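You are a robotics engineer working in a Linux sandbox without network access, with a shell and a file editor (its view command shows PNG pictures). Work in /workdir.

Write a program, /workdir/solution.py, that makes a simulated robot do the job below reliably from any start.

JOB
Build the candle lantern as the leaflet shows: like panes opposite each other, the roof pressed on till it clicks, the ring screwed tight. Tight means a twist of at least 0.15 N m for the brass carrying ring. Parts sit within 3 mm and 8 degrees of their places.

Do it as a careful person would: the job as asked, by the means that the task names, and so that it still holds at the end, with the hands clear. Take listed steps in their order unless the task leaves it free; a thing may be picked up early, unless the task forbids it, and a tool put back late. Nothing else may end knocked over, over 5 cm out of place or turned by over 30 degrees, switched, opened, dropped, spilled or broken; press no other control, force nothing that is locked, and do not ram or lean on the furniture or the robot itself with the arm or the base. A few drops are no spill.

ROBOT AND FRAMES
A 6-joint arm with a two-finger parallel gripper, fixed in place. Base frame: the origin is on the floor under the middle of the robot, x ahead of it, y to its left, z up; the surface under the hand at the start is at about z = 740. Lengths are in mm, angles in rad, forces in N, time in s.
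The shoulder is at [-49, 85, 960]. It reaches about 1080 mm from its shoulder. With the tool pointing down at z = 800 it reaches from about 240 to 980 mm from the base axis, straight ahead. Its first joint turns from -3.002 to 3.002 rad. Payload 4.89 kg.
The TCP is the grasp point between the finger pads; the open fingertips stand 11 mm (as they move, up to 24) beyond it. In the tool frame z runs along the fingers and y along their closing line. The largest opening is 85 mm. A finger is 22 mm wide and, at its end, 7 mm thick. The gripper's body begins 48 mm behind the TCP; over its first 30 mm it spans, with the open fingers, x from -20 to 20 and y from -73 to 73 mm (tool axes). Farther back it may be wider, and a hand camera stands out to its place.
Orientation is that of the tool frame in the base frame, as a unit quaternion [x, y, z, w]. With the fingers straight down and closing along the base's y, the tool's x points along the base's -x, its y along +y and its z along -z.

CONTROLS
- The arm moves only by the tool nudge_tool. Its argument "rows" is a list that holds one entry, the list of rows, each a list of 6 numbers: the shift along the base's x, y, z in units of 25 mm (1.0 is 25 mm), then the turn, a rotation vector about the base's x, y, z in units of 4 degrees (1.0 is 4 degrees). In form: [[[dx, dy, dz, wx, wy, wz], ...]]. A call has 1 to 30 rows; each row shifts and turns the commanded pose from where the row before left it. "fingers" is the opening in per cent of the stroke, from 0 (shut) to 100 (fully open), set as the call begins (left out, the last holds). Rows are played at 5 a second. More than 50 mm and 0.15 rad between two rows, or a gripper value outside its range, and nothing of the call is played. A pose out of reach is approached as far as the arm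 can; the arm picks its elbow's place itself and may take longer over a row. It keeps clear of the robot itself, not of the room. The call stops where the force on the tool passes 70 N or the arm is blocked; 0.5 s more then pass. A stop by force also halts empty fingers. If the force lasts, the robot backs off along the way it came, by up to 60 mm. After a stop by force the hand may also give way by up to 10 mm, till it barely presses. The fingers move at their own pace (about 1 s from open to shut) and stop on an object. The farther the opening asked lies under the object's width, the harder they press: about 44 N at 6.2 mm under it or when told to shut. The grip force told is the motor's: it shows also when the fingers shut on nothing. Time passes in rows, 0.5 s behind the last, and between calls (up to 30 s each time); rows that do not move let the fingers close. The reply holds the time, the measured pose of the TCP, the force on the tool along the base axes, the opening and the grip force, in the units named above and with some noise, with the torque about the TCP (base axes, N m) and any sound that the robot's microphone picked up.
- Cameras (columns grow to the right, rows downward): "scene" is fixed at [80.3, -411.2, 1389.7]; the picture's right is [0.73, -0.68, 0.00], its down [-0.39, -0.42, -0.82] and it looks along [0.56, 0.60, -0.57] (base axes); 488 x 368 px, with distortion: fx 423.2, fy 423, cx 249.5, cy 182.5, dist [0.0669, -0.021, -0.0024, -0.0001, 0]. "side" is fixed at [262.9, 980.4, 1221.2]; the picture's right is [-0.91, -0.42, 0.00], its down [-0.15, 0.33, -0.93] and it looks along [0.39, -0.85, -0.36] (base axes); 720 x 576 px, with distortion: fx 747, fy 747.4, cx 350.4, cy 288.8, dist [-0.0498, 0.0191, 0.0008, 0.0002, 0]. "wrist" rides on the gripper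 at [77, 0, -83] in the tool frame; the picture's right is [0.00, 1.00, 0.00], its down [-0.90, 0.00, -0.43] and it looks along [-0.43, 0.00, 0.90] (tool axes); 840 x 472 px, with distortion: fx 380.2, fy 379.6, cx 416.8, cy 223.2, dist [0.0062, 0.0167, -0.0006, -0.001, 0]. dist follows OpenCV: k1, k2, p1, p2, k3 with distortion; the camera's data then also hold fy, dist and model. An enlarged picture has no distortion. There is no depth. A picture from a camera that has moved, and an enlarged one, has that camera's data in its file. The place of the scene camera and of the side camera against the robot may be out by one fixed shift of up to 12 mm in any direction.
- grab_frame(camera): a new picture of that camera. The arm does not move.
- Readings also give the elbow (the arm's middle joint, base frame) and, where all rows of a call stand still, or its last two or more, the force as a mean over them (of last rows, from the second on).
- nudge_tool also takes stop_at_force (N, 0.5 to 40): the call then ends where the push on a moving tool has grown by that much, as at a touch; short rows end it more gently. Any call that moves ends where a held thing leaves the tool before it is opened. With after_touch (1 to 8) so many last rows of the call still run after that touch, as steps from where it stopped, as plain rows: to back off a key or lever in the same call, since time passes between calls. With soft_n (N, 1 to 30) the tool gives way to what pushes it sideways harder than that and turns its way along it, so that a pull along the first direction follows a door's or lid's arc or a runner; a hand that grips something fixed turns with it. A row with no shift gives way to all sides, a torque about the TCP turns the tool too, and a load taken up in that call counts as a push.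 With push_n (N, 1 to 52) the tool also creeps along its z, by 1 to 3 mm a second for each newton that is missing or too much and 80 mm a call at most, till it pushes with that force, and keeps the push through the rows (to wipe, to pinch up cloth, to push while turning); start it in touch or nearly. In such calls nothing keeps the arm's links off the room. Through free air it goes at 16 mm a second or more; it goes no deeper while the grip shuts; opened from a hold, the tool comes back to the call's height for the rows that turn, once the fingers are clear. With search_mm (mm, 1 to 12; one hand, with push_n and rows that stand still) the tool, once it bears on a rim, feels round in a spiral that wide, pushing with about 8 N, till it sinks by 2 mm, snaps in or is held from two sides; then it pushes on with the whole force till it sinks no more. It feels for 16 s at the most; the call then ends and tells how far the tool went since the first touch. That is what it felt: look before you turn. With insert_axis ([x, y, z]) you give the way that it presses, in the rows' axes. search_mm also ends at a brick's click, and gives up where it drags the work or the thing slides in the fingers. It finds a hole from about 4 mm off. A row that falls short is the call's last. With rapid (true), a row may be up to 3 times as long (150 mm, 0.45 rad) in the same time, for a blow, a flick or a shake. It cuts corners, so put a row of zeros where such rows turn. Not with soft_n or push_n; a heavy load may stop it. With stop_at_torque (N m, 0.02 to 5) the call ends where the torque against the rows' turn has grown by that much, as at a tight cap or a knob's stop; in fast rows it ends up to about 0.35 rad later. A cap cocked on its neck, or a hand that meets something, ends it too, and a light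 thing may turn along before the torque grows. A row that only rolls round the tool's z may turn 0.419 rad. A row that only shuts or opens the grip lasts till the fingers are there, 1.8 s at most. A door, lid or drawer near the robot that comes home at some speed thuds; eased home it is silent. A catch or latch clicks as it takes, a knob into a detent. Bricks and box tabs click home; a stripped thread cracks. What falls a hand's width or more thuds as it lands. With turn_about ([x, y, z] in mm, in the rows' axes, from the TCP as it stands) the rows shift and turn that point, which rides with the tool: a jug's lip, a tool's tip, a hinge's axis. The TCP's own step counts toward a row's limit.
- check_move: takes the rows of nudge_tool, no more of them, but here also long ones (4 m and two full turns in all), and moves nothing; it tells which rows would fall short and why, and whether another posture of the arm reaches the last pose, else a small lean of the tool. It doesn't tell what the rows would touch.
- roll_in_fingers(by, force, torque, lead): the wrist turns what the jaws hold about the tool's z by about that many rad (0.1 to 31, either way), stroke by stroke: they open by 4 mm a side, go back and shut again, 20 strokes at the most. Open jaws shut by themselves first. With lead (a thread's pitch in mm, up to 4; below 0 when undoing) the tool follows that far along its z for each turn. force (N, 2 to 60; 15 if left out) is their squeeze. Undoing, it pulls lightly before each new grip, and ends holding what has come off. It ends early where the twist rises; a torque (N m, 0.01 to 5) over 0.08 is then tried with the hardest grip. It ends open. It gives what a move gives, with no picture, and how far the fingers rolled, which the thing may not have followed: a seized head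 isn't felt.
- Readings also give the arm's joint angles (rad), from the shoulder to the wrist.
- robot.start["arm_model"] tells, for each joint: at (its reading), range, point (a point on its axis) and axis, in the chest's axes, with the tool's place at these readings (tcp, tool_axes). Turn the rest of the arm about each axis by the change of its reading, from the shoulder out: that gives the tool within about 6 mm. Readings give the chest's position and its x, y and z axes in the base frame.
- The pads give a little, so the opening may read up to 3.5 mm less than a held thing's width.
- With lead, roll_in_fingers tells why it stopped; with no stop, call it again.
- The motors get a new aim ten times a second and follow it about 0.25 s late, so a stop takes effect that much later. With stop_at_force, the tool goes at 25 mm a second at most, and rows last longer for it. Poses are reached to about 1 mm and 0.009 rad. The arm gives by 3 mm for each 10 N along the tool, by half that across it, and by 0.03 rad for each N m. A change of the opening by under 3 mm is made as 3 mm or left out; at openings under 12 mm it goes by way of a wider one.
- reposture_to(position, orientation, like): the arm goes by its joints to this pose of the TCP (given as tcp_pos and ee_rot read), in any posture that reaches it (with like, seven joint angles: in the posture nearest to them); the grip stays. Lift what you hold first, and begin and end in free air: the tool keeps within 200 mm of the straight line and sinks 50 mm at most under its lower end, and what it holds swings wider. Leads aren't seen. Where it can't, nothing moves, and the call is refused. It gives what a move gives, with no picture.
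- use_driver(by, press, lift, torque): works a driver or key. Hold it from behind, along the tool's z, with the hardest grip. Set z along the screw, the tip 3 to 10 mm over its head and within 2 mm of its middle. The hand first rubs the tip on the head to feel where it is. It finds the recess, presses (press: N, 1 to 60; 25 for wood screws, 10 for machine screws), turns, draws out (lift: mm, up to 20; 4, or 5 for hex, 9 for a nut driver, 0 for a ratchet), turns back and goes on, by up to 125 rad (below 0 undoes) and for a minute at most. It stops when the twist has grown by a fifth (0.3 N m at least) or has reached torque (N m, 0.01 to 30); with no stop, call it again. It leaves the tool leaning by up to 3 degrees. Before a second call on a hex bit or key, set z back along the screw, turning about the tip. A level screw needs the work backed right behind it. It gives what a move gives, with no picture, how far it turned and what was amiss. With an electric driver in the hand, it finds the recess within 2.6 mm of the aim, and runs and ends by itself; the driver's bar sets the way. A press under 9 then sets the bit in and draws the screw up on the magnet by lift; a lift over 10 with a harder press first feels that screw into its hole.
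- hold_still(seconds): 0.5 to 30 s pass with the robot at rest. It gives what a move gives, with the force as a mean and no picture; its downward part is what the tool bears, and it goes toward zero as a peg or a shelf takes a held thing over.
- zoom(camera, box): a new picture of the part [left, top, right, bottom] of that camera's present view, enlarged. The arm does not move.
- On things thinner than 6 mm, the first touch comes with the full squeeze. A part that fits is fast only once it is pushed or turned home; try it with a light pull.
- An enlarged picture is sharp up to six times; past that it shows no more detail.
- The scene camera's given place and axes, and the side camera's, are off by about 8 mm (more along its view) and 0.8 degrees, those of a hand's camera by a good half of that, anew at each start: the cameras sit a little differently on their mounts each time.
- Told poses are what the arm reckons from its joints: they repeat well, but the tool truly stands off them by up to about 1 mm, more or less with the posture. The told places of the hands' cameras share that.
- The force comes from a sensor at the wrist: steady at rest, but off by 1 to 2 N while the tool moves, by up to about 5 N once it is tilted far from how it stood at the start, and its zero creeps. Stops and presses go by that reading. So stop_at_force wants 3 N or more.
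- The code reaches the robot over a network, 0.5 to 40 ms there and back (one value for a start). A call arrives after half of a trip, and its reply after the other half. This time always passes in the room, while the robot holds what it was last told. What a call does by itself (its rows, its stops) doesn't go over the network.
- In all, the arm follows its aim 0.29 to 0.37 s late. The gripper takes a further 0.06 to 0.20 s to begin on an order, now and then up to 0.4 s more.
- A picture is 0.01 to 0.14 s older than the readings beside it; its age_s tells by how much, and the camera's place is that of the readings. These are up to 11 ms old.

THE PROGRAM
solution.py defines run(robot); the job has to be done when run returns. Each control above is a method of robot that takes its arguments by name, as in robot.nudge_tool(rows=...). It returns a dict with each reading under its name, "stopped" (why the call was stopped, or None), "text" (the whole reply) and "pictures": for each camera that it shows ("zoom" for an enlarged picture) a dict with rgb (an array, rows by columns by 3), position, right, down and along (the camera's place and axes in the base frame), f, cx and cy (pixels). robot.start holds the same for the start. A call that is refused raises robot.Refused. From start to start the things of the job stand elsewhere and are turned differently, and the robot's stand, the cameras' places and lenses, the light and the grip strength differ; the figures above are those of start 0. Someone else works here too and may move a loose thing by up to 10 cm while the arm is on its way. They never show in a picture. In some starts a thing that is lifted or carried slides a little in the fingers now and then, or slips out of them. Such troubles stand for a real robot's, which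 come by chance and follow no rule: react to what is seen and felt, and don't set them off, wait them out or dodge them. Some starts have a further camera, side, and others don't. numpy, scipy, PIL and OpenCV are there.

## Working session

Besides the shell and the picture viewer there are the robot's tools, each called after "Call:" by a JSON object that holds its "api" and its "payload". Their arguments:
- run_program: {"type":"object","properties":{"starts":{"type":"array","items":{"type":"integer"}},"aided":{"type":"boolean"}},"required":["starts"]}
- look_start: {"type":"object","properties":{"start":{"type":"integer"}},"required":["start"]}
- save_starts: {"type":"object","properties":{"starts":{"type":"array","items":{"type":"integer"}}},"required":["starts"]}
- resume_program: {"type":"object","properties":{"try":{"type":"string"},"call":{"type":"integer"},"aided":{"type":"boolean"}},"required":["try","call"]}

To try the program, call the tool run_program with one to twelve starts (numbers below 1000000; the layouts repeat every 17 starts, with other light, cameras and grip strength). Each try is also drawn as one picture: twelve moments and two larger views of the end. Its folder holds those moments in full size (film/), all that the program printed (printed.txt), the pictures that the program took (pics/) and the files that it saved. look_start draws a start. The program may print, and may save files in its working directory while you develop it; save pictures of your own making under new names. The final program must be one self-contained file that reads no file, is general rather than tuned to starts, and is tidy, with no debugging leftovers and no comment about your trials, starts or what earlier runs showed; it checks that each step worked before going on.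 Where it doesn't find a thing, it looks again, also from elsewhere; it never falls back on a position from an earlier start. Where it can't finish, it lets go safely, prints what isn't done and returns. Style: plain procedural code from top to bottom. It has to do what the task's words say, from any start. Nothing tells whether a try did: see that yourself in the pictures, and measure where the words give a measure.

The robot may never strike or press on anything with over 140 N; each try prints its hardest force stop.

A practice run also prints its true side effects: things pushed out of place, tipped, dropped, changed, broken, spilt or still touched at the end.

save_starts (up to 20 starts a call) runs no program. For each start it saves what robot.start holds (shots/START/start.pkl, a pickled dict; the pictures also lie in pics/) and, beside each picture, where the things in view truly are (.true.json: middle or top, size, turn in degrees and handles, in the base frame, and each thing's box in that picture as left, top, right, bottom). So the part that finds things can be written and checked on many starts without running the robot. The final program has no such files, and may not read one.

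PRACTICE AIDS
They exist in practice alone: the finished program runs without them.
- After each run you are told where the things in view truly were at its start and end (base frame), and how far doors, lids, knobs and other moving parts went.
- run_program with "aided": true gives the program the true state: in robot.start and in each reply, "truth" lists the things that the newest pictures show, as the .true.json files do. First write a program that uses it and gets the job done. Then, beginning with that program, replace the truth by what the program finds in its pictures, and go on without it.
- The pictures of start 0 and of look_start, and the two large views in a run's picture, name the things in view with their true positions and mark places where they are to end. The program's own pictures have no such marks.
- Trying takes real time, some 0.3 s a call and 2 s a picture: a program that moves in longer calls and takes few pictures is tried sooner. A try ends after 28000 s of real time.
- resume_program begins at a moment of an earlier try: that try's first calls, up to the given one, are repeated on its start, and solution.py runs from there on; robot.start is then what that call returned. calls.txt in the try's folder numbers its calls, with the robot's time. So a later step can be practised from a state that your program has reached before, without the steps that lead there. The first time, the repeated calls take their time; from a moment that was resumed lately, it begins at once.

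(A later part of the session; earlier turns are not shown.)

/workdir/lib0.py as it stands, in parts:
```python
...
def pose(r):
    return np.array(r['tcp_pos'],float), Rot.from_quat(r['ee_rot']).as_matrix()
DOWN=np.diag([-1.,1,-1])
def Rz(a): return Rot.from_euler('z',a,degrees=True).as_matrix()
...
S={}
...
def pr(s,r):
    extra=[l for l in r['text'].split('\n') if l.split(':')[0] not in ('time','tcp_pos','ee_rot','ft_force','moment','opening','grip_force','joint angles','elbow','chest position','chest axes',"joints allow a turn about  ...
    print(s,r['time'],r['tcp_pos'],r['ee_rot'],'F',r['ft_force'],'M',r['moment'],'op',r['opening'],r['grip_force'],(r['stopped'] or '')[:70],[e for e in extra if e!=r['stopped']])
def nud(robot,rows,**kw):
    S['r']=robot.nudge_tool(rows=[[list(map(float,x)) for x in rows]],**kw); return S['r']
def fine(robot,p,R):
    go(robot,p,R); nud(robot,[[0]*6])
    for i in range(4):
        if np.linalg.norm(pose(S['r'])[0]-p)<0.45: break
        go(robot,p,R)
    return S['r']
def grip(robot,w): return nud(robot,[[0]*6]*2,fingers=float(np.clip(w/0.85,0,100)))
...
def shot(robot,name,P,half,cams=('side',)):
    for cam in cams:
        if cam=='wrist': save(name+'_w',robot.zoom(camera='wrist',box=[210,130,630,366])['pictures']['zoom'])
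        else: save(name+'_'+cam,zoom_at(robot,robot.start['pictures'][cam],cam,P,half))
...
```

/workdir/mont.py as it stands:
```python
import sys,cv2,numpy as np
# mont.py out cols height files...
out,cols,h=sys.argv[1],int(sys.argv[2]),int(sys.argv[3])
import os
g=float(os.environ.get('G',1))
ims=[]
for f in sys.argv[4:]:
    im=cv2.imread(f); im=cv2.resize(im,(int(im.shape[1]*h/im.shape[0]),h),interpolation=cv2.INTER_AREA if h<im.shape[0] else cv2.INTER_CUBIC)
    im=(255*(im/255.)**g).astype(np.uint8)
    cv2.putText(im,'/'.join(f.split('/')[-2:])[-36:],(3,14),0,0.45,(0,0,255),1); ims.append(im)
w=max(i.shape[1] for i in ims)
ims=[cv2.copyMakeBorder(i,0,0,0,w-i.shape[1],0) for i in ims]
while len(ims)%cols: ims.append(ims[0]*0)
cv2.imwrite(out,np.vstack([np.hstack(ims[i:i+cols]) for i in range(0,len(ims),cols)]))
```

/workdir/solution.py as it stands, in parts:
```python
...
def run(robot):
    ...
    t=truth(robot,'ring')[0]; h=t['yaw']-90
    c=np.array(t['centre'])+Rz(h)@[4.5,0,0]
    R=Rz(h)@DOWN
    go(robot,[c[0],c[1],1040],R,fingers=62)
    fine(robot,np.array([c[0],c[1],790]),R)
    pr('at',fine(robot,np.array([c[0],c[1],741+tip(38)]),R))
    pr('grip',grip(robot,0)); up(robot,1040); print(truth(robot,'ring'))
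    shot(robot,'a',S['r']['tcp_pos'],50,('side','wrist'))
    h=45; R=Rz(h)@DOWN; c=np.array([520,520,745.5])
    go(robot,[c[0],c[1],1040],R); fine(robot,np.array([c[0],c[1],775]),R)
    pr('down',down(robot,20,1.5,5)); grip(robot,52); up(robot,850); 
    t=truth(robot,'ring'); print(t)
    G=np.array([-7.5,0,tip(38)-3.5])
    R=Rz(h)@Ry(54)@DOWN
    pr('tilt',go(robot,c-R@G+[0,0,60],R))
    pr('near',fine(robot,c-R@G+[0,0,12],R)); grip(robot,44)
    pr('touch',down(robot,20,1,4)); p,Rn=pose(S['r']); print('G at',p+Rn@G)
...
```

View /workdir/v/a.png

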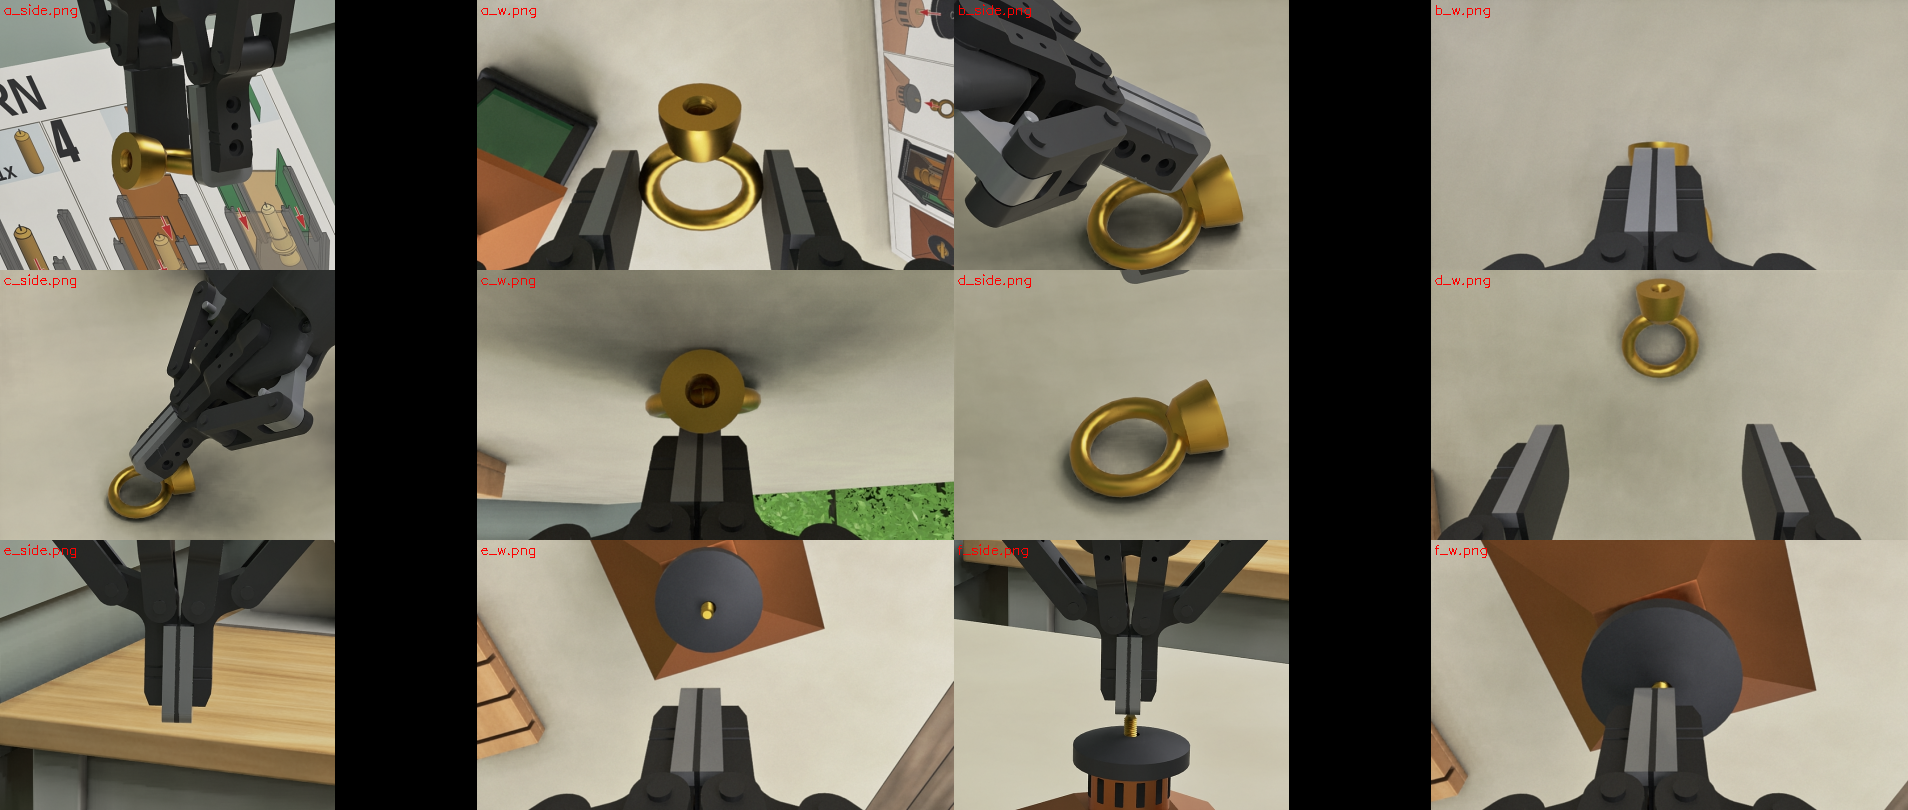

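```bash
cd /workdir
sed -i 's/h=45; R=Rz(h)@DOWN; c=np.array(\[520,520,745.5\])/h=-11; R=Rz(h)@DOWN; c=np.array([560,-100,745.5])/' solution.py
```

```text
(no output)
```

Call:
{"api": "resume_program", "payload": {"try": "004_start0", "call": 264, "aided": true}}

```text
start 0: the program ran to its end; ended at 440 s after 82 calls; force stops 0; side effects: lantern ring is still touched; picture: runs/008_start0/film.png
truly, at the start (base frame, mm): cast lantern frame middle [567.0, 228.0, 801.0], turned -142.0 degrees; brass candle cup middle [800.0, -142.0, 760.0], turned 91.0 degrees; beeswax candle middle [688.0, -37.0, 768.0], turned 25.0 degrees; amber glass pane middle [789.0, 403.0, 800.0], turned 37.0 degrees; green glass pane middle [740.0, 467.0, 800.0], turned 37.0 degrees; amber glass pane middle [765.0, 435.0, 800.0], turned 37.0 degrees; green glass pane middle [716.0, 499.0, 800.0], turned 37.0 degrees; chimney cowl middle [535.0, -133.0, 747.0], turned -63.0 degrees; copper lantern roof middle [783.0, 116.0, 780.0], turned 27.0 degrees; brass carrying ring middle [798.0, 300.0, 747.0], turned -21.0 degrees
truly, at the end (base frame, mm): cast lantern frame middle [567.0, 228.0, 801.0], turned -142.0 degrees; amber glass pane middle [539.0, 265.0, 806.0], turned 38.0 degrees; green glass pane middle [530.0, 199.0, 806.0], turned -52.0 degrees; amber glass pane middle [597.0, 191.0, 806.0], turned 38.0 degrees; green glass pane middle [604.0, 257.0, 806.0], turned -52.0 degrees; chimney cowl middle [566.0, 228.0, 919.0], turned -25.0 degrees; copper lantern roof middle [567.0, 228.0, 894.0], turned 38.0 degrees; brass carrying ring middle [567.0, 228.0, 955.0], turned -162.0 degrees; slotted pane rack middle [752.0, 451.0, 752.0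], turned 37.0 degrees
64.3] [0.092, 0.996, -0.001, -0.001] F [0.2, -0.9, 0.5] M [0.14, 0.03, 0.01] op 37.5 44.0 stopped in row 9: the force on the tool changed by as much as was aske []
[{'name': 'brass carrying ring', 'centre': [556.0, -99.0, 747.0], 'size': [38.0, 21.0, 47.0], 'yaw': 79.0, 'tilt': 99, 'foot_top_z': [732.0, 762.0]}]
tilt 390.1 [571.3, -101.9, 823.6] [0.086, 0.887, 0.041, -0.452] F [-0.7, -1.1, 0.0] M [0.06, -0.12, -0.14] op 52.5 0.1  []
near 395.4 [570.8, -101.8, 774.7] [0.088, 0.887, 0.04, -0.452] F [-0.7, -1.6, -0.2] M [0.1, -0.1, -0.21] op 52.5 0.0  []
touch 400.4 [571.2, -101.6, 762.0] [0.088, 0.887, 0.04, -0.451] F [-0.6, -1.0, 0.6] M [0.08, -0.1, -0.13] op 44.5 0.2 stopped in row 16: the force on the tool changed by as much as was ask []
G at [560.14469349 -99.58383101 744.5058814 ]
grip 402.9 [571.2, -101.8, 762.9] [0.088, 0.887, 0.04, -0.451] F [-0.5, -1.4, -0.4] M [0.11, -0.06, -0.18] op 37.5 44.3  ['mean force: [-0.35, -1.28, -0.23]']
up 404.8 [571.3, -101.8, 842.2] [0.086, 0.886, 0.043, -0.454] F [-0.3, -1.2, -1.2] M [0.09, -0.01, -0.18] op 37.5 43.7  []
tilt 408.0 [540.8, -96.4, 835.5] [0.088, 0.919, -0.037, 0.382] F [-0.4, -0.3, 0.1] M [0.05, 0.09, 0.05] op 37.5 43.6  []
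[{'name': 'brass carrying ring', 'centre': [559.0, -100.0, 823.0], 'size': [38.0, 21.0, 47.0], 'yaw': 76.0, 'tilt': 0, 'foot_top_z': [799.0, 847.0]}]
touch 414.6 [541.4, -96.6, 776.5] [0.088, 0.919, -0.036, 0.382] F [-0.3, 0.0, 0.4] M [-0.01, 0.08, -0.01] op 37.5 44.7 stopped in row 13: the force on the tool changed by as much as was ask []
G at [ 560.09338755 -100.19550131  768.13587677]
[{'name': 'brass carrying ring', 'centre': [559.0, -100.0, 764.0], 'size': [38.0, 21.0, 47.0], 'yaw': 76.0, 'tilt': 0, 'foot_top_z': [740.0, 787.0]}]
{'name': 'brass carrying ring', 'centre': [559.0, -100.0, 764.0], 'size': [38.0, 21.0, 47.0], 'yaw': 76.0, 'tilt': 0, 'foot_top_z': [740.0, 787.0]}
grip 425.6 [559.1, -99.4, 781.0] [0.099, 0.995, -0.003, 0.0] F [0.3, -0.8, 0.1] M [0.09, 0.09, 0.0] op 37.5 42.6  ['mean force: [0.21, -0.65, 0.21]']
over 437.6 [567.7, 228.2, 980.3] [0.82, -0.573, 0.001, -0.001] F [0.2, -1.1, 0.3] M [0.16, 0.04, 0.01] op 37.5 43.1  []
touch 440.2 [567.0, 227.8, 972.0] [0.819, -0.574, 0.001, 0.0] F [-0.9, -1.7, 0.4] M [0.01, 0.11, 0.01] op 37.5 42.6 stopped in row 10: the force on the tool changed by as much as was ask []
[{'name': 'brass carrying ring', 'centre': [567.0, 228.0, 955.0], 'size': [38.0, 21.0, 47.0], 'yaw': -162.0, 'tilt': 0, 'foot_top_z': [931.0, 978.0]}]
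```

```bash
cd /workdir/runs/008_start0; tail -1 calls.txt; python3 ../../mont.py ../../v/a.png 4 240 [bcef]_*.png
```

```text
346 440.2 s zoom
```

View /workdir/v/a.png

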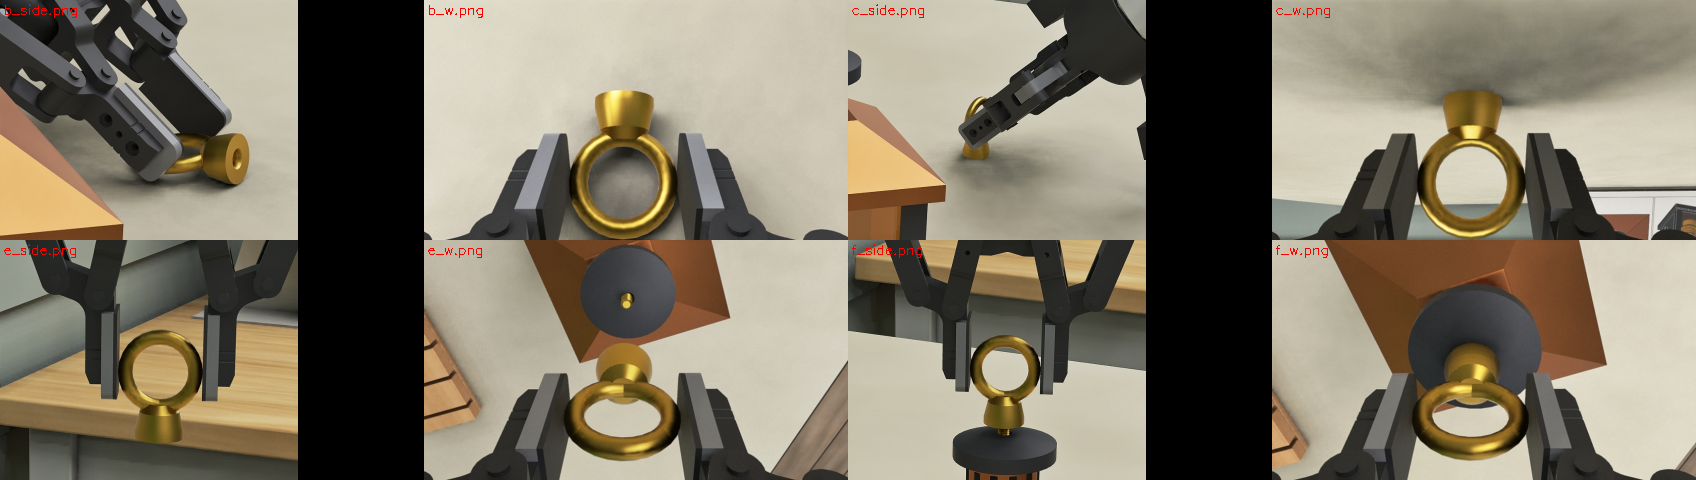

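```bash
cd /workdir; cp solution.py aided2.py
cat lib0.py > solution.py; cat >> solution.py <<'E'
def run(robot):
    S['r']=robot.hold_still(seconds=0.5)
    robot.start['pictures'].update(robot.grab_frame(camera='side')['pictures'])
    def tr(): print([(t['name'][-5:],t['centre'],t['yaw'],t['tilt']) for t in robot.grab_frame(camera='side')['truth'] if t['name'][-4:] in('ring','rame','cowl')])
    for k in range(20):
        r=nud(robot,[[0,0,0,0,0,-3]]*15,push_n=5,stop_at_torque=0.1); pr('turn',r); tr()
        if r['stopped']: break
        grip(robot,50); nud(robot,[[0,0,0,0,0,5]]*9); pr('grip',grip(robot,0))
    for k in range(10):
        r=nud(robot,[[0,0,0,0,0,-0.5],[0]*6,[0]*6]); pr('t',r); tr()
        if abs(r['moment'][2])>0.45: break
    shot(robot,'f',S['r']['tcp_pos'],60,('side','wrist'))
E
```

```text
(no output)
```

Call:
{"api": "resume_program", "payload": {"try": "008_start0", "call": 346, "aided": true}}

```text
start 0: the program ran to its end; ended at 565 s after 81 calls; force stops 0; side effects: lantern cowl is still touched; lantern ring is still touched; picture: runs/009_start0/film.png
truly, at the start (base frame, mm): cast lantern frame middle [567.0, 228.0, 801.0], turned -142.0 degrees; brass candle cup middle [800.0, -142.0, 760.0], turned 91.0 degrees; beeswax candle middle [688.0, -37.0, 768.0], turned 25.0 degrees; amber glass pane middle [789.0, 403.0, 800.0], turned 37.0 degrees; green glass pane middle [740.0, 467.0, 800.0], turned 37.0 degrees; amber glass pane middle [765.0, 435.0, 800.0], turned 37.0 degrees; green glass pane middle [716.0, 499.0, 800.0], turned 37.0 degrees; chimney cowl middle [535.0, -133.0, 747.0], turned -63.0 degrees; copper lantern roof middle [783.0, 116.0, 780.0], turned 27.0 degrees; brass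 carrying ring middle [798.0, 300.0, 747.0], turned -21.0 degrees
truly, at the end (base frame, mm): cast lantern frame middle [567.0, 228.0, 801.0], turned -142.0 degrees; amber glass pane middle [539.0, 265.0, 806.0], turned 38.0 degrees; green glass pane middle [530.0, 199.0, 806.0], turned -52.0 degrees; amber glass pane middle [597.0, 191.0, 806.0], turned 38.0 degrees; green glass pane middle [604.0, 257.0, 806.0], turned -52.0 degrees; chimney cowl middle [567.0, 228.0, 919.0], turned -36.0 degrees; copper lantern roof middle [567.0, 228.0, 894.0], turned 38.0 degrees; brass carrying ring middle [567.0, 228.0, 949.0], turned -4.0 degrees; slotted pane rack middle [752.0, 451.0, 752.0], turned 37.0 degrees
0.3] M [0.16, -0.02, 0.03] op 37.2 43.8  ['mean force: [0.16, -0.48, -0.33]']
[('frame', [567.0, 228.0, 801.0], -142.0, 0), (' cowl', [567.0, 228.0, 919.0], -29.0, 0), (' ring', [567.0, 228.0, 949.0], 12.0, 0)]
t 555.8 [566.9, 228.4, 944.9] [0.784, -0.621, -0.003, -0.001] F [-0.4, -0.9, -0.5] M [0.13, -0.07, 0.03] op 37.2 43.3  ['mean force: [-0.05, -0.66, -0.37]']
[('frame', [567.0, 228.0, 801.0], -142.0, 0), (' cowl', [567.0, 228.0, 919.0], -30.0, 0), (' ring', [567.0, 228.0, 949.0], 10.0, 0)]
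t 557.0 [566.9, 228.4, 944.9] [0.772, -0.635, -0.003, -0.001] F [-0.1, -0.8, -0.2] M [0.13, -0.02, 0.04] op 37.2 44.0  ['mean force: [0.25, -0.67, -0.42]']
[('frame', [567.0, 228.0, 801.0], -142.0, 0), (' cowl', [567.0, 228.0, 919.0], -30.0, 0), (' ring', [567.0, 228.0, 949.0], 8.0, 0)]
t 558.3 [566.9, 228.4, 944.9] [0.761, -0.648, -0.003, -0.001] F [0.7, -0.5, -0.2] M [0.11, 0.07, 0.02] op 37.2 43.9  ['mean force: [0.77, -0.46, -0.09]']
[('frame', [567.0, 228.0, 801.0], -142.0, 0), (' cowl', [567.0, 228.0, 919.0], -31.0, 0), (' ring', [567.0, 228.0, 949.0], 6.0, 0)]
t 559.6 [566.9, 228.4, 945.0] [0.75, -0.661, -0.003, -0.001] F [0.3, -0.4, -0.3] M [0.08, 0.02, 0.02] op 37.2 43.6  ['mean force: [0.18, -0.49, -0.39]']
[('frame', [567.0, 228.0, 801.0], -142.0, 0), (' cowl', [567.0, 228.0, 919.0], -32.0, 0), (' ring', [567.0, 228.0, 949.0], 4.0, 0)]
t 560.9 [567.0, 228.4, 945.0] [0.738, -0.674, -0.003, -0.001] F [0.2, -0.5, 0.1] M [0.09, 0.03, 0.02] op 37.2 43.2  ['mean force: [0.25, -0.6, -0.31]']
[('frame', [567.0, 228.0, 801.0], -142.0, 0), (' cowl', [567.0, 228.0, 919.0], -33.0, 0), (' ring', [567.0, 228.0, 949.0], 2.0, 0)]
t 562.1 [567.0, 228.4, 945.0] [0.727, -0.687, -0.002, -0.001] F [0.2, -0.6, -0.5] M [0.1, 0.02, 0.01] op 37.2 44.1  ['mean force: [0.18, -0.7, -0.53]']
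[('frame', [567.0, 228.0, 801.0], -142.0, 0), (' cowl', [567.0, 228.0, 919.0], -34.0, 0), (' ring', [567.0, 228.0, 949.0], 0.0, 0)]
t 563.4 [567.0, 228.4, 945.0] [0.714, -0.7, -0.003, -0.001] F [0.2, -0.9, -0.6] M [0.15, 0.02, 0.02] op 37.2 43.8  ['mean force: [0.19, -0.81, -0.65]']
[('frame', [567.0, 228.0, 801.0], -142.0, 0), (' cowl', [567.0, 228.0, 919.0], -35.0, 0), (' ring', [567.0, 228.0, 949.0], -2.0, 0)]
t 564.6 [567.1, 228.4, 945.0] [-0.701, 0.713, 0.003, 0.001] F [-0.3, -0.8, -0.7] M [0.12, -0.04, 0.01] op 37.2 43.3  ['mean force: [0.32, -0.86, -0.66]']
[('frame', [567.0, 228.0, 801.0], -142.0, 0), (' cowl', [567.0, 228.0, 919.0], -36.0, 0), (' ring', [567.0, 228.0, 949.0], -4.0, 0)]
```

```bash
cd /workdir/runs/009_start0; head -12 printed.txt; wc -l printed.txt; grep turn printed.txt | cut -c1-110
```

```text
turn 445.3 [567.1, 227.7, 971.7] [0.576, 0.818, -0.002, 0.002] F [-1.1, -1.4, 3.9] M [0.13, 0.07, 0.05] op 37.5 42.6  []
[('frame', [567.0, 228.0, 801.0], -142.0, 0), (' cowl', [566.0, 228.0, 919.0], -25.0, 0), (' ring', [567.0, 228.0, 954.0], 17.0, 0)]
grip 451.1 [567.1, 227.8, 970.1] [0.819, -0.574, -0.004, -0.001] F [-0.3, -0.8, 0.5] M [0.14, -0.02, 0.0] op 37.5 43.7  ['mean force: [-0.4, -1.1, 0.11]']
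turn 455.5 [567.1, 227.7, 969.6] [0.573, 0.819, -0.002, 0.003] F [-0.1, -0.2, 4.7] M [0.1, 0.09, 0.04] op 37.5 44.0  []
[('frame', [567.0, 228.0, 801.0], -142.0, 0), (' cowl', [566.0, 228.0, 919.0], -25.0, 0), (' ring', [567.0, 228.0, 954.0], -163.0, 0)]
grip 461.3 [567.1, 227.9, 968.3] [0.819, -0.574, -0.003, 0.001] F [-2.3, -1.7, 0.5] M [0.11, 0.08, -0.02] op 37.5 43.8  ['mean force: [-1.69, -1.52, 0.34]']
turn 465.8 [567.1, 227.6, 967.7] [0.574, 0.819, -0.001, 0.003] F [-3.1, -2.9, 5.1] M [0.1, 0.1, 0.04] op 37.5 43.9  []
[('frame', [567.0, 228.0, 801.0], -142.0, 0), (' cowl', [566.0, 228.0, 919.0], -25.0, 0), (' ring', [567.0, 228.0, 953.0], 17.0, 0)]
grip 471.3 [566.8, 228.1, 965.3] [0.819, -0.574, -0.002, 0.0] F [-0.5, -0.9, -0.1] M [0.09, 0.06, 0.01] op 37.5 43.4  ['mean force: [-0.58, -0.77, -0.12]']
turn 474.9 [567.2, 227.5, 964.8] [0.576, 0.818, -0.002, 0.003] F [-2.3, -4.8, 7.6] M [0.07, 0.07, 0.05] op 37.5 43.9  []
[('frame', [567.0, 228.0, 801.0], -142.0, 0), (' cowl', [566.0, 228.0, 919.0], -25.0, 0), (' ring', [567.0, 228.0, 953.0], -163.0, 0)]
grip 480.9 [566.8, 228.3, 962.2] [0.818, -0.575, -0.002, 0.0] F [-2.0, -1.4, 0.1] M [0.07, 0.13, 0.03] op 37.5 43.8  ['mean force: [-1.67, -0.96, 0.17]']
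55 printed.txt
turn 445.3 [567.1, 227.7, 971.7] [0.576, 0.818, -0.002, 0.002] F [-1.1, -1.4, 3.9] M [0.13, 0.07, 0.05] op 37.
turn 455.5 [567.1, 227.7, 969.6] [0.573, 0.819, -0.002, 0.003] F [-0.1, -0.2, 4.7] M [0.1, 0.09, 0.04] op 37.5
turn 465.8 [567.1, 227.6, 967.7] [0.574, 0.819, -0.001, 0.003] F [-3.1, -2.9, 5.1] M [0.1, 0.1, 0.04] op 37.5 
turn 474.9 [567.2, 227.5, 964.8] [0.576, 0.818, -0.002, 0.003] F [-2.3, -4.8, 7.6] M [0.07, 0.07, 0.05] op 37.
turn 484.6 [567.3, 227.6, 961.5] [0.577, 0.817, -0.002, 0.003] F [-2.1, -4.8, 4.2] M [0.08, 0.09, 0.04] op 37.
turn 495.0 [567.3, 226.9, 959.4] [0.574, 0.819, -0.003, 0.003] F [-2.4, -4.2, 5.1] M [-0.11, 0.22, 0.04] op 37
turn 505.4 [567.2, 227.3, 956.9] [0.574, 0.819, -0.003, 0.004] F [-0.7, -4.8, 4.9] M [0.14, 0.13, 0.03] op 37.
turn 515.8 [567.3, 227.0, 954.1] [0.575, 0.818, 0.001, 0.003] F [-2.3, -4.5, 4.4] M [0.02, -0.01, 0.03] op 37.
turn 525.4 [567.1, 227.5, 951.4] [0.574, 0.819, 0.0, 0.002] F [-2.6, -4.6, 4.3] M [-0.01, -0.07, 0.03] op 37.2
turn 535.4 [567.3, 227.1, 949.1] [0.575, 0.818, -0.002, 0.002] F [-1.6, -4.4, 6.8] M [0.09, 0.09, 0.05] op 37.
turn 545.4 [567.2, 227.4, 945.7] [0.574, 0.819, 0.0, 0.003] F [-1.4, -4.6, 5.0] M [0.09, 0.02, 0.03] op 37.2 4
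turn 552.0 [566.8, 228.4, 944.9] [0.814, -0.581, -0.003, -0.001] F [0.1, -1.3, 0.5] M [0.12, 0.08, -0.01] op 3
```

```bash
cd /workdir; cat lib0.py > solution.py; cat >> solution.py <<'E'
def run(robot):
    S['r']=robot.hold_still(seconds=0.5)
    robot.start['pictures'].update(robot.grab_frame(camera='side')['pictures'])
    def pr(s,r): print(s,r['tcp_pos'],round(np.degrees(np.arctan2(-pose(r)[1][0,1],pose(r)[1][1,1])),1),r['ft_force'],r['moment'],r['opening'],(r['stopped'] or '')[:60],r.get('heard'))
    def tr(): print([(t['name'][-5:],t['centre'][2],t['yaw'],t['tilt']) for t in robot.grab_frame(camera='side')['truth'] if t['name'][-4:] in('ring','rame')])
    for k in range(20):
        if k<2: r=nud(robot,[[0,0,0,0,0,-3]]*15,push_n=4,stop_at_torque=0.1)
        else: r=nud(robot,[[0,0,-0.5/25/30,0,0,-1.5]]*30,stop_at_torque=0.1)
        pr('turn',r)
        if k>9: tr()
        if r['stopped']: break
        grip(robot,50); nud(robot,[[0,0,0,0,0,5]]*9); fine(robot,np.array([567.1,227.8,972-0.5*(k+1)]),Rz(110)@DOWN); grip(robot,0)
    for k in range(14):
        r=nud(robot,[[0,0,0,0,0,-1],[0]*6,[0]*6]); pr('t',r); tr()
        if abs(r['moment'][2])>0.6: break
    shot(robot,'f',S['r']['tcp_pos'],60,('side','wrist'))
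E
```

```text
(no output)
```

Call:
{"api": "resume_program", "payload": {"try": "008_start0", "call": 346, "aided": true}}

```text
start 0: the program ran to its end; ended at 645 s after 133 calls; force stops 0; side effects: lantern ring is still touched; picture: runs/010_start0/film.png
truly, at the start (base frame, mm): cast lantern frame middle [567.0, 228.0, 801.0], turned -142.0 degrees; brass candle cup middle [800.0, -142.0, 760.0], turned 91.0 degrees; beeswax candle middle [688.0, -37.0, 768.0], turned 25.0 degrees; amber glass pane middle [789.0, 403.0, 800.0], turned 37.0 degrees; green glass pane middle [740.0, 467.0, 800.0], turned 37.0 degrees; amber glass pane middle [765.0, 435.0, 800.0], turned 37.0 degrees; green glass pane middle [716.0, 499.0, 800.0], turned 37.0 degrees; chimney cowl middle [535.0, -133.0, 747.0], turned -63.0 degrees; copper lantern roof middle [783.0, 116.0, 780.0], turned 27.0 degrees; brass carrying ring middle [798.0, 300.0, 747.0], turned -21.0 degrees
truly, at the end (base frame, mm): cast lantern frame middle [567.0, 228.0, 801.0], turned -142.0 degrees; amber glass pane middle [539.0, 265.0, 806.0], turned 38.0 degrees; green glass pane middle [530.0, 199.0, 806.0], turned -52.0 degrees; amber glass pane middle [597.0, 191.0, 806.0], turned 38.0 degrees; green glass pane middle [604.0, 257.0, 806.0], turned -52.0 degrees; chimney cowl middle [566.0, 228.0, 919.0], turned -25.0 degrees; copper lantern roof middle [567.0, 228.0, 894.0], turned 38.0 degrees; brass carrying ring middle [567.0, 228.0, 949.0], turned -175.0 degrees; slotted pane rack middle [752.0, 451.0, 752.0], turned 37.0 degrees
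 227.8, 968.1] -69.8 [-0.6, -1.0, -0.3] [0.14, -0.01, 0.0] 37.5  None
turn [566.9, 228.5, 967.1] -70.0 [-1.7, 1.4, -0.4] [0.12, -0.01, 0.03] 37.5  None
turn [566.8, 227.9, 966.7] -69.9 [0.4, -0.9, -0.5] [0.13, 0.06, 0.03] 37.5  None
turn [567.0, 228.3, 967.0] -70.4 [-2.0, 1.1, -0.8] [0.12, 0.07, 0.03] 37.5  None
[('frame', 801.0, -142.0, 0), (' ring', 949.0, 16.0, 0)]
turn [567.2, 227.8, 966.2] -63.1 [-0.3, -1.3, -0.5] [0.21, 0.05, -0.16] 37.5 stopped in row 30: the torque grew by the amount asked; the  None
[('frame', 801.0, -142.0, 0), (' ring', 949.0, -157.0, 0)]
t [567.2, 227.8, 966.2] -66.4 [0.1, -0.7, -0.3] [0.11, 0.0, 0.27] 37.5  None
[('frame', 801.0, -142.0, 0), (' ring', 949.0, -160.0, 0)]
t [567.2, 227.8, 966.2] -70.2 [-0.2, -0.9, -0.5] [0.12, -0.02, 0.36] 37.5  None
[('frame', 801.0, -142.0, 0), (' ring', 949.0, -164.0, 0)]
t [567.2, 227.9, 966.2] -74.1 [0.4, -0.5, -0.3] [0.09, 0.1, 0.41] 37.5  None
[('frame', 801.0, -142.0, 0), (' ring', 949.0, -167.0, 0)]
t [567.2, 228.0, 966.2] -78.1 [0.2, -0.8, -1.0] [0.15, 0.04, 0.43] 37.2  None
[('frame', 801.0, -142.0, 0), (' ring', 949.0, -169.0, 0)]
t [567.2, 228.0, 966.1] -81.8 [0.4, -0.8, -0.2] [0.14, 0.07, 0.52] 37.2  None
[('frame', 801.0, -142.0, 0), (' ring', 949.0, -171.0, 0)]
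t [567.3, 228.2, 966.1] -85.8 [0.6, -0.3, -0.6] [0.02, 0.08, 0.57] 37.5  None
[('frame', 801.0, -142.0, 0), (' ring', 949.0, -173.0, 0)]
t [567.3, 228.3, 966.1] -89.7 [0.0, -1.1, -0.2] [0.18, -0.02, 0.6] 37.5  None
[('frame', 801.0, -142.0, 0), (' ring', 949.0, -175.0, 0)]
t [567.0, 228.5, 966.1] -93.9 [-0.1, -0.5, -0.5] [0.08, -0.02, 0.5] 38.0  None
[('frame', 801.0, -142.0, 0), (' ring', 949.0, -175.0, 0)]
t [566.9, 227.8, 965.9] -98.0 [-0.3, -2.3, -0.6] [0.17, -0.03, 0.36] 37.5  None
[('frame', 801.0, -142.0, 0), (' ring', 949.0, -175.0, 0)]
t [566.9, 228.0, 965.8] -102.3 [0.4, -0.8, -0.4] [0.12, 0.06, 0.28] 37.5  None
[('frame', 801.0, -142.0, 0), (' ring', 949.0, -175.0, 0)]
t [567.0, 228.1, 965.8] -106.3 [0.2, -1.1, -0.4] [0.17, 0.02, 0.17] 37.2  None
[('frame', 801.0, -142.0, 0), (' ring', 949.0, -175.0, 0)]
t [567.0, 228.1, 965.9] -110.8 [0.2, -0.6, -0.8] [0.1, 0.05, 0.05] 36.5  None
[('frame', 801.0, -142.0, 0), (' ring', 949.0, -175.0, 0)]
t [567.0, 228.1, 965.9] -114.8 [0.8, -1.3, -0.6] [0.17, 0.11, -0.07] 35.5  None
[('frame', 801.0, -142.0, 0), (' ring', 949.0, -175.0, 0)]
t [567.0, 228.0, 966.0] -119.3 [-0.2, -1.0, -0.7] [0.15, 0.0, -0.19] 34.5  None
[('frame', 801.0, -142.0, 0), (' ring', 949.0, -175.0, 0)]
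```

```bash
cd /workdir/runs/010_start0; head -20 printed.txt
```

```text
turn [566.9, 227.7, 971.5] -70.3 [-0.3, -0.9, 4.9] [0.09, 0.15, 0.05] 37.5  None
turn [567.2, 227.9, 970.8] -70.3 [-1.1, -1.6, 4.4] [0.19, 0.07, 0.02] 37.5  None
turn [567.1, 227.7, 970.7] -69.9 [-0.7, -0.7, -0.2] [0.12, -0.04, 0.03] 37.5  None
turn [566.9, 228.2, 969.9] -70.0 [-1.7, 1.7, -0.3] [0.12, 0.06, 0.03] 37.5  None
turn [567.0, 227.8, 969.3] -70.2 [0.1, -0.9, -0.9] [0.15, 0.03, 0.05] 37.5  None
turn [567.0, 227.8, 969.3] -70.1 [0.5, -1.0, -0.3] [0.14, 0.09, 0.03] 37.5  None
turn [567.2, 227.2, 968.3] -70.4 [3.1, -2.5, -0.1] [0.16, 0.05, 0.02] 37.5  None
turn [567.0, 227.8, 968.1] -69.8 [-0.6, -1.0, -0.3] [0.14, -0.01, 0.0] 37.5  None
turn [566.9, 228.5, 967.1] -70.0 [-1.7, 1.4, -0.4] [0.12, -0.01, 0.03] 37.5  None
turn [566.8, 227.9, 966.7] -69.9 [0.4, -0.9, -0.5] [0.13, 0.06, 0.03] 37.5  None
turn [567.0, 228.3, 967.0] -70.4 [-2.0, 1.1, -0.8] [0.12, 0.07, 0.03] 37.5  None
[('frame', 801.0, -142.0, 0), (' ring', 949.0, 16.0, 0)]
turn [567.2, 227.8, 966.2] -63.1 [-0.3, -1.3, -0.5] [0.21, 0.05, -0.16] 37.5 stopped in row 30: the torque grew by the amount asked; the  None
[('frame', 801.0, -142.0, 0), (' ring', 949.0, -157.0, 0)]
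t [567.2, 227.8, 966.2] -66.4 [0.1, -0.7, -0.3] [0.11, 0.0, 0.27] 37.5  None
[('frame', 801.0, -142.0, 0), (' ring', 949.0, -160.0, 0)]
t [567.2, 227.8, 966.2] -70.2 [-0.2, -0.9, -0.5] [0.12, -0.02, 0.36] 37.5  None
[('frame', 801.0, -142.0, 0), (' ring', 949.0, -164.0, 0)]
t [567.2, 227.9, 966.2] -74.1 [0.4, -0.5, -0.3] [0.09, 0.1, 0.41] 37.5  None
[('frame', 801.0, -142.0, 0), (' ring', 949.0, -167.0, 0)]
```

```bash
cd /workdir; cp solution.py aided3.py
cat > motion0.py <<'E'
import numpy as np, cv2, pickle
from scipy.spatial.transform import Rotation
def shift(x=0.0,y=0.0,z=0.0):
    T=np.eye(4); T[:3,3]=x,y,z; return T
def turn(axis,deg):
    T=np.eye(4); T[:3,:3]=Rotation.from_euler(axis,deg,degrees=True).as_matrix(); return T
def wrap(a,m=360.0): return (a+m/2)%m-m/2
inv=np.linalg.inv
DOWN=turn('y',180)
S={}
def tool():
    T=shift(*S['r']['tcp_pos']); T[:3,:3]=Rotation.from_quat(S['r']['ee_rot']).as_matrix(); return T
def bearing(p): return np.degrees(np.arctan2(p[1],p[0]-60))
def stretch(T):
    w=T[:3,3]-242*T[:3,2]-[60,0,960]
    q=np.arctan2(w[1],w[0])-np.arcsin(min(1,134/np.hypot(*w[:2])))
    v=np.array([-np.sin(q),np.cos(q),0]); d=np.cross(T[:3,2],v)
    return np.linalg.norm(w-134*v-100*d/np.linalg.norm(d))
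def leaned(T):
    b=bearing(T[:3,3])
    for a in np.arange(0,45,0.5):
        U=T.copy(); U[:3,:3]=(turn('z',b)@turn('y',-a)@turn('z',-b)@T)[:3,:3]
        if stretch(U)<806: break
    return U
def nudge(rows,**kw):
    S['r']=r=S['robot'].nudge_tool(rows=[[list(map(float,x)) for x in rows]],**kw)
    extra=[l[:150] for l in r['text'].split('\n') if l.split(':')[0] not in ('time','tcp_pos','ee_rot','ft_force','moment','opening','grip_force','joint angles','elbow','chest position','chest axes',"joints allow a turn about the tool's z of",'mean force') and 'as much as was asked' not in l]
    if extra: print('   !!',r['time'],r['tcp_pos'],r['opening'],extra)
    return r
def move(T,step=40,**kw):
    A=tool(); d=T[:3,3]-A[:3,3]; w=Rotation.from_matrix(T[:3,:3]@A[:3,:3].T).as_rotvec()
    n=int(max(1,np.ceil(np.linalg.norm(d)/step),np.ceil(np.linalg.norm(w)/0.08)))
    rows=[]; P=A
    for k in range(1,n+1):
        U=shift(*(A[:3,3]+d*k/n)); U[:3,:3]=Rotation.from_rotvec(w*k/n).as_matrix()@A[:3,:3]; U=leaned(U)
        row=np.r_[(U[:3,3]-P[:3,3])/25,Rotation.from_matrix(U[:3,:3]@P[:3,:3].T).as_rotvec(degrees=True)/4]; P=U
        m=int(np.ceil(np.linalg.norm(row[3:])/2+1e-9)); rows+=[row/m]*m
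    rows.append(np.zeros(6))
    for k in range(0,len(rows),30):
        r=nudge(rows[k:k+30],**kw)
        if r['stopped']: break
    return r
def fine(T):
    for i in range(4):
        move(T)
        if np.linalg.norm(tool()[:3,3]-T[:3,3])<0.5: break
def at_z(T,z):
    U=T.copy(); U[2,3]=z; return U
def tip(w): return np.sqrt(57.5**2-(w/2-5.5)**2)-33
def grip(w): return nudge([[0]*6]*2,fingers=float(np.clip(w/0.85,0,100)))
E
cat motion0.py > solution.py; cat >> solution.py <<'E'
def truth(name,cam='scene',near=None):
    L=[t for t in S['robot'].grab_frame(camera=cam)['truth'] if name in t['name']]
    if near is not None: L.sort(key=lambda t:np.linalg.norm(np.array(t['centre'])-near))
    return L
def rel(tag,name):
    L=truth(name,'wrist',tool()[:3,3])
    if L:
        t=L[0]; T=tool(); print('  ',tag,S['r']['time'],np.round((inv(T)@np.r_[t['centre'],1])[:3],1),'tilt',t['tilt'],'tooltilt',round(np.degrees(np.arccos(-T[2,2]))),'op',S['r']['opening'],t['centre'])
    else: print('  ',tag,'not seen',S['r']['opening'])
def run(robot):
    S['robot']=robot; S['r']=robot.start; H=1010
    known={}
    F=truth('frame')[0]
    for name,w,h,op,seat,rim,slot in [('cup',31,27,55,14,30,None),('beeswax',22,32,50,38,58,None),('amber',3,84,24,14,126,0),('amber',3,84,24,14,126,180),('green',3,84,24,14,126,90),('green',3,84,24,14,126,270),('roof',38,37,62,114,126,None),('cowl',54,1.5,76,172,198,None)]:
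      for attempt in range(3):
        L=[t for t in truth(name,near=np.array([0,0,800])) if t['foot_top_z'][0]<750 and t['tilt']<8] or [t for t in robot.start['truth'] if name in t['name'] and attempt==0]
        if not L: print(name,'none'); break
        t=L[0]
        for look in range(2):
            c=np.array(t['centre']); b=bearing(c)
            yaw=b+wrap(t['yaw']-b,180 if slot is not None else 90) if slot is not None or name=='roof' else b
            P=shift(c[0],c[1],t['foot_top_z'][0])@turn('z',yaw)
            for lean in range(0,40,2):
                G=shift(z=h+8)@turn('y',-lean)@shift(z=tip(w)-8)@DOWN
                if stretch(shift(z=30)@P@G)<805: break
            if look==0:
                move(at_z(P@G,H),fingers=op/0.85); move(shift(z=90)@P@G)
                u=(truth(name,'wrist',c) or [t])[0]
                if u['centre']!=t['centre']: print('MOVED',name,t['centre'],t['yaw'],u['centre'],u['yaw'],S['r']['time'])
                t=u
        print(name,'lean',lean)
        move(shift(z=30)@P@G); fine(P@G); grip(0); rel('grip',name)
        move(shift(z=30)@P@G,step=10); move(at_z(P@G,H)); rel('up',name)
        if S['r']['opening']<1: continue
        for look in range(2):
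            b=bearing(F['centre']); Q=shift(F['centre'][0],F['centre'][1],740)
            if slot is None: Q=Q@turn('z',b+wrap(F['yaw']-b,90))
            else: Q=Q@turn('z',F['yaw']+slot)@shift(y=47)@turn('z',b+wrap(F['yaw']+slot-b,180)-F['yaw']-slot)
            move(at_z(Q@G,H))
            if look==0:
                U=(truth('frame','wrist') or [F])[0]
                if U['centre']!=F['centre']: print('FRAME MOVED',F['centre'],U['centre'],U['yaw'])
                F=U
        if S['r']['opening']<1: rel('lost',name); continue
        fine(Q@shift(z=rim)@G); rel('over',name)
        move(Q@shift(z=seat-4)@G,step=3,stop_at_force=8); print('   seat',round((tool()@inv(G))[2,3]-740-seat,1))
        if name=='roof':
            for f in (15,25,35,45):
                if 'snap' in nudge([[0]*6]*6,push_n=f)['text']: print('   snap',f); break
        grip(w+14); move(at_z(tool(),H)); break
E
```

```text
(no output)
```

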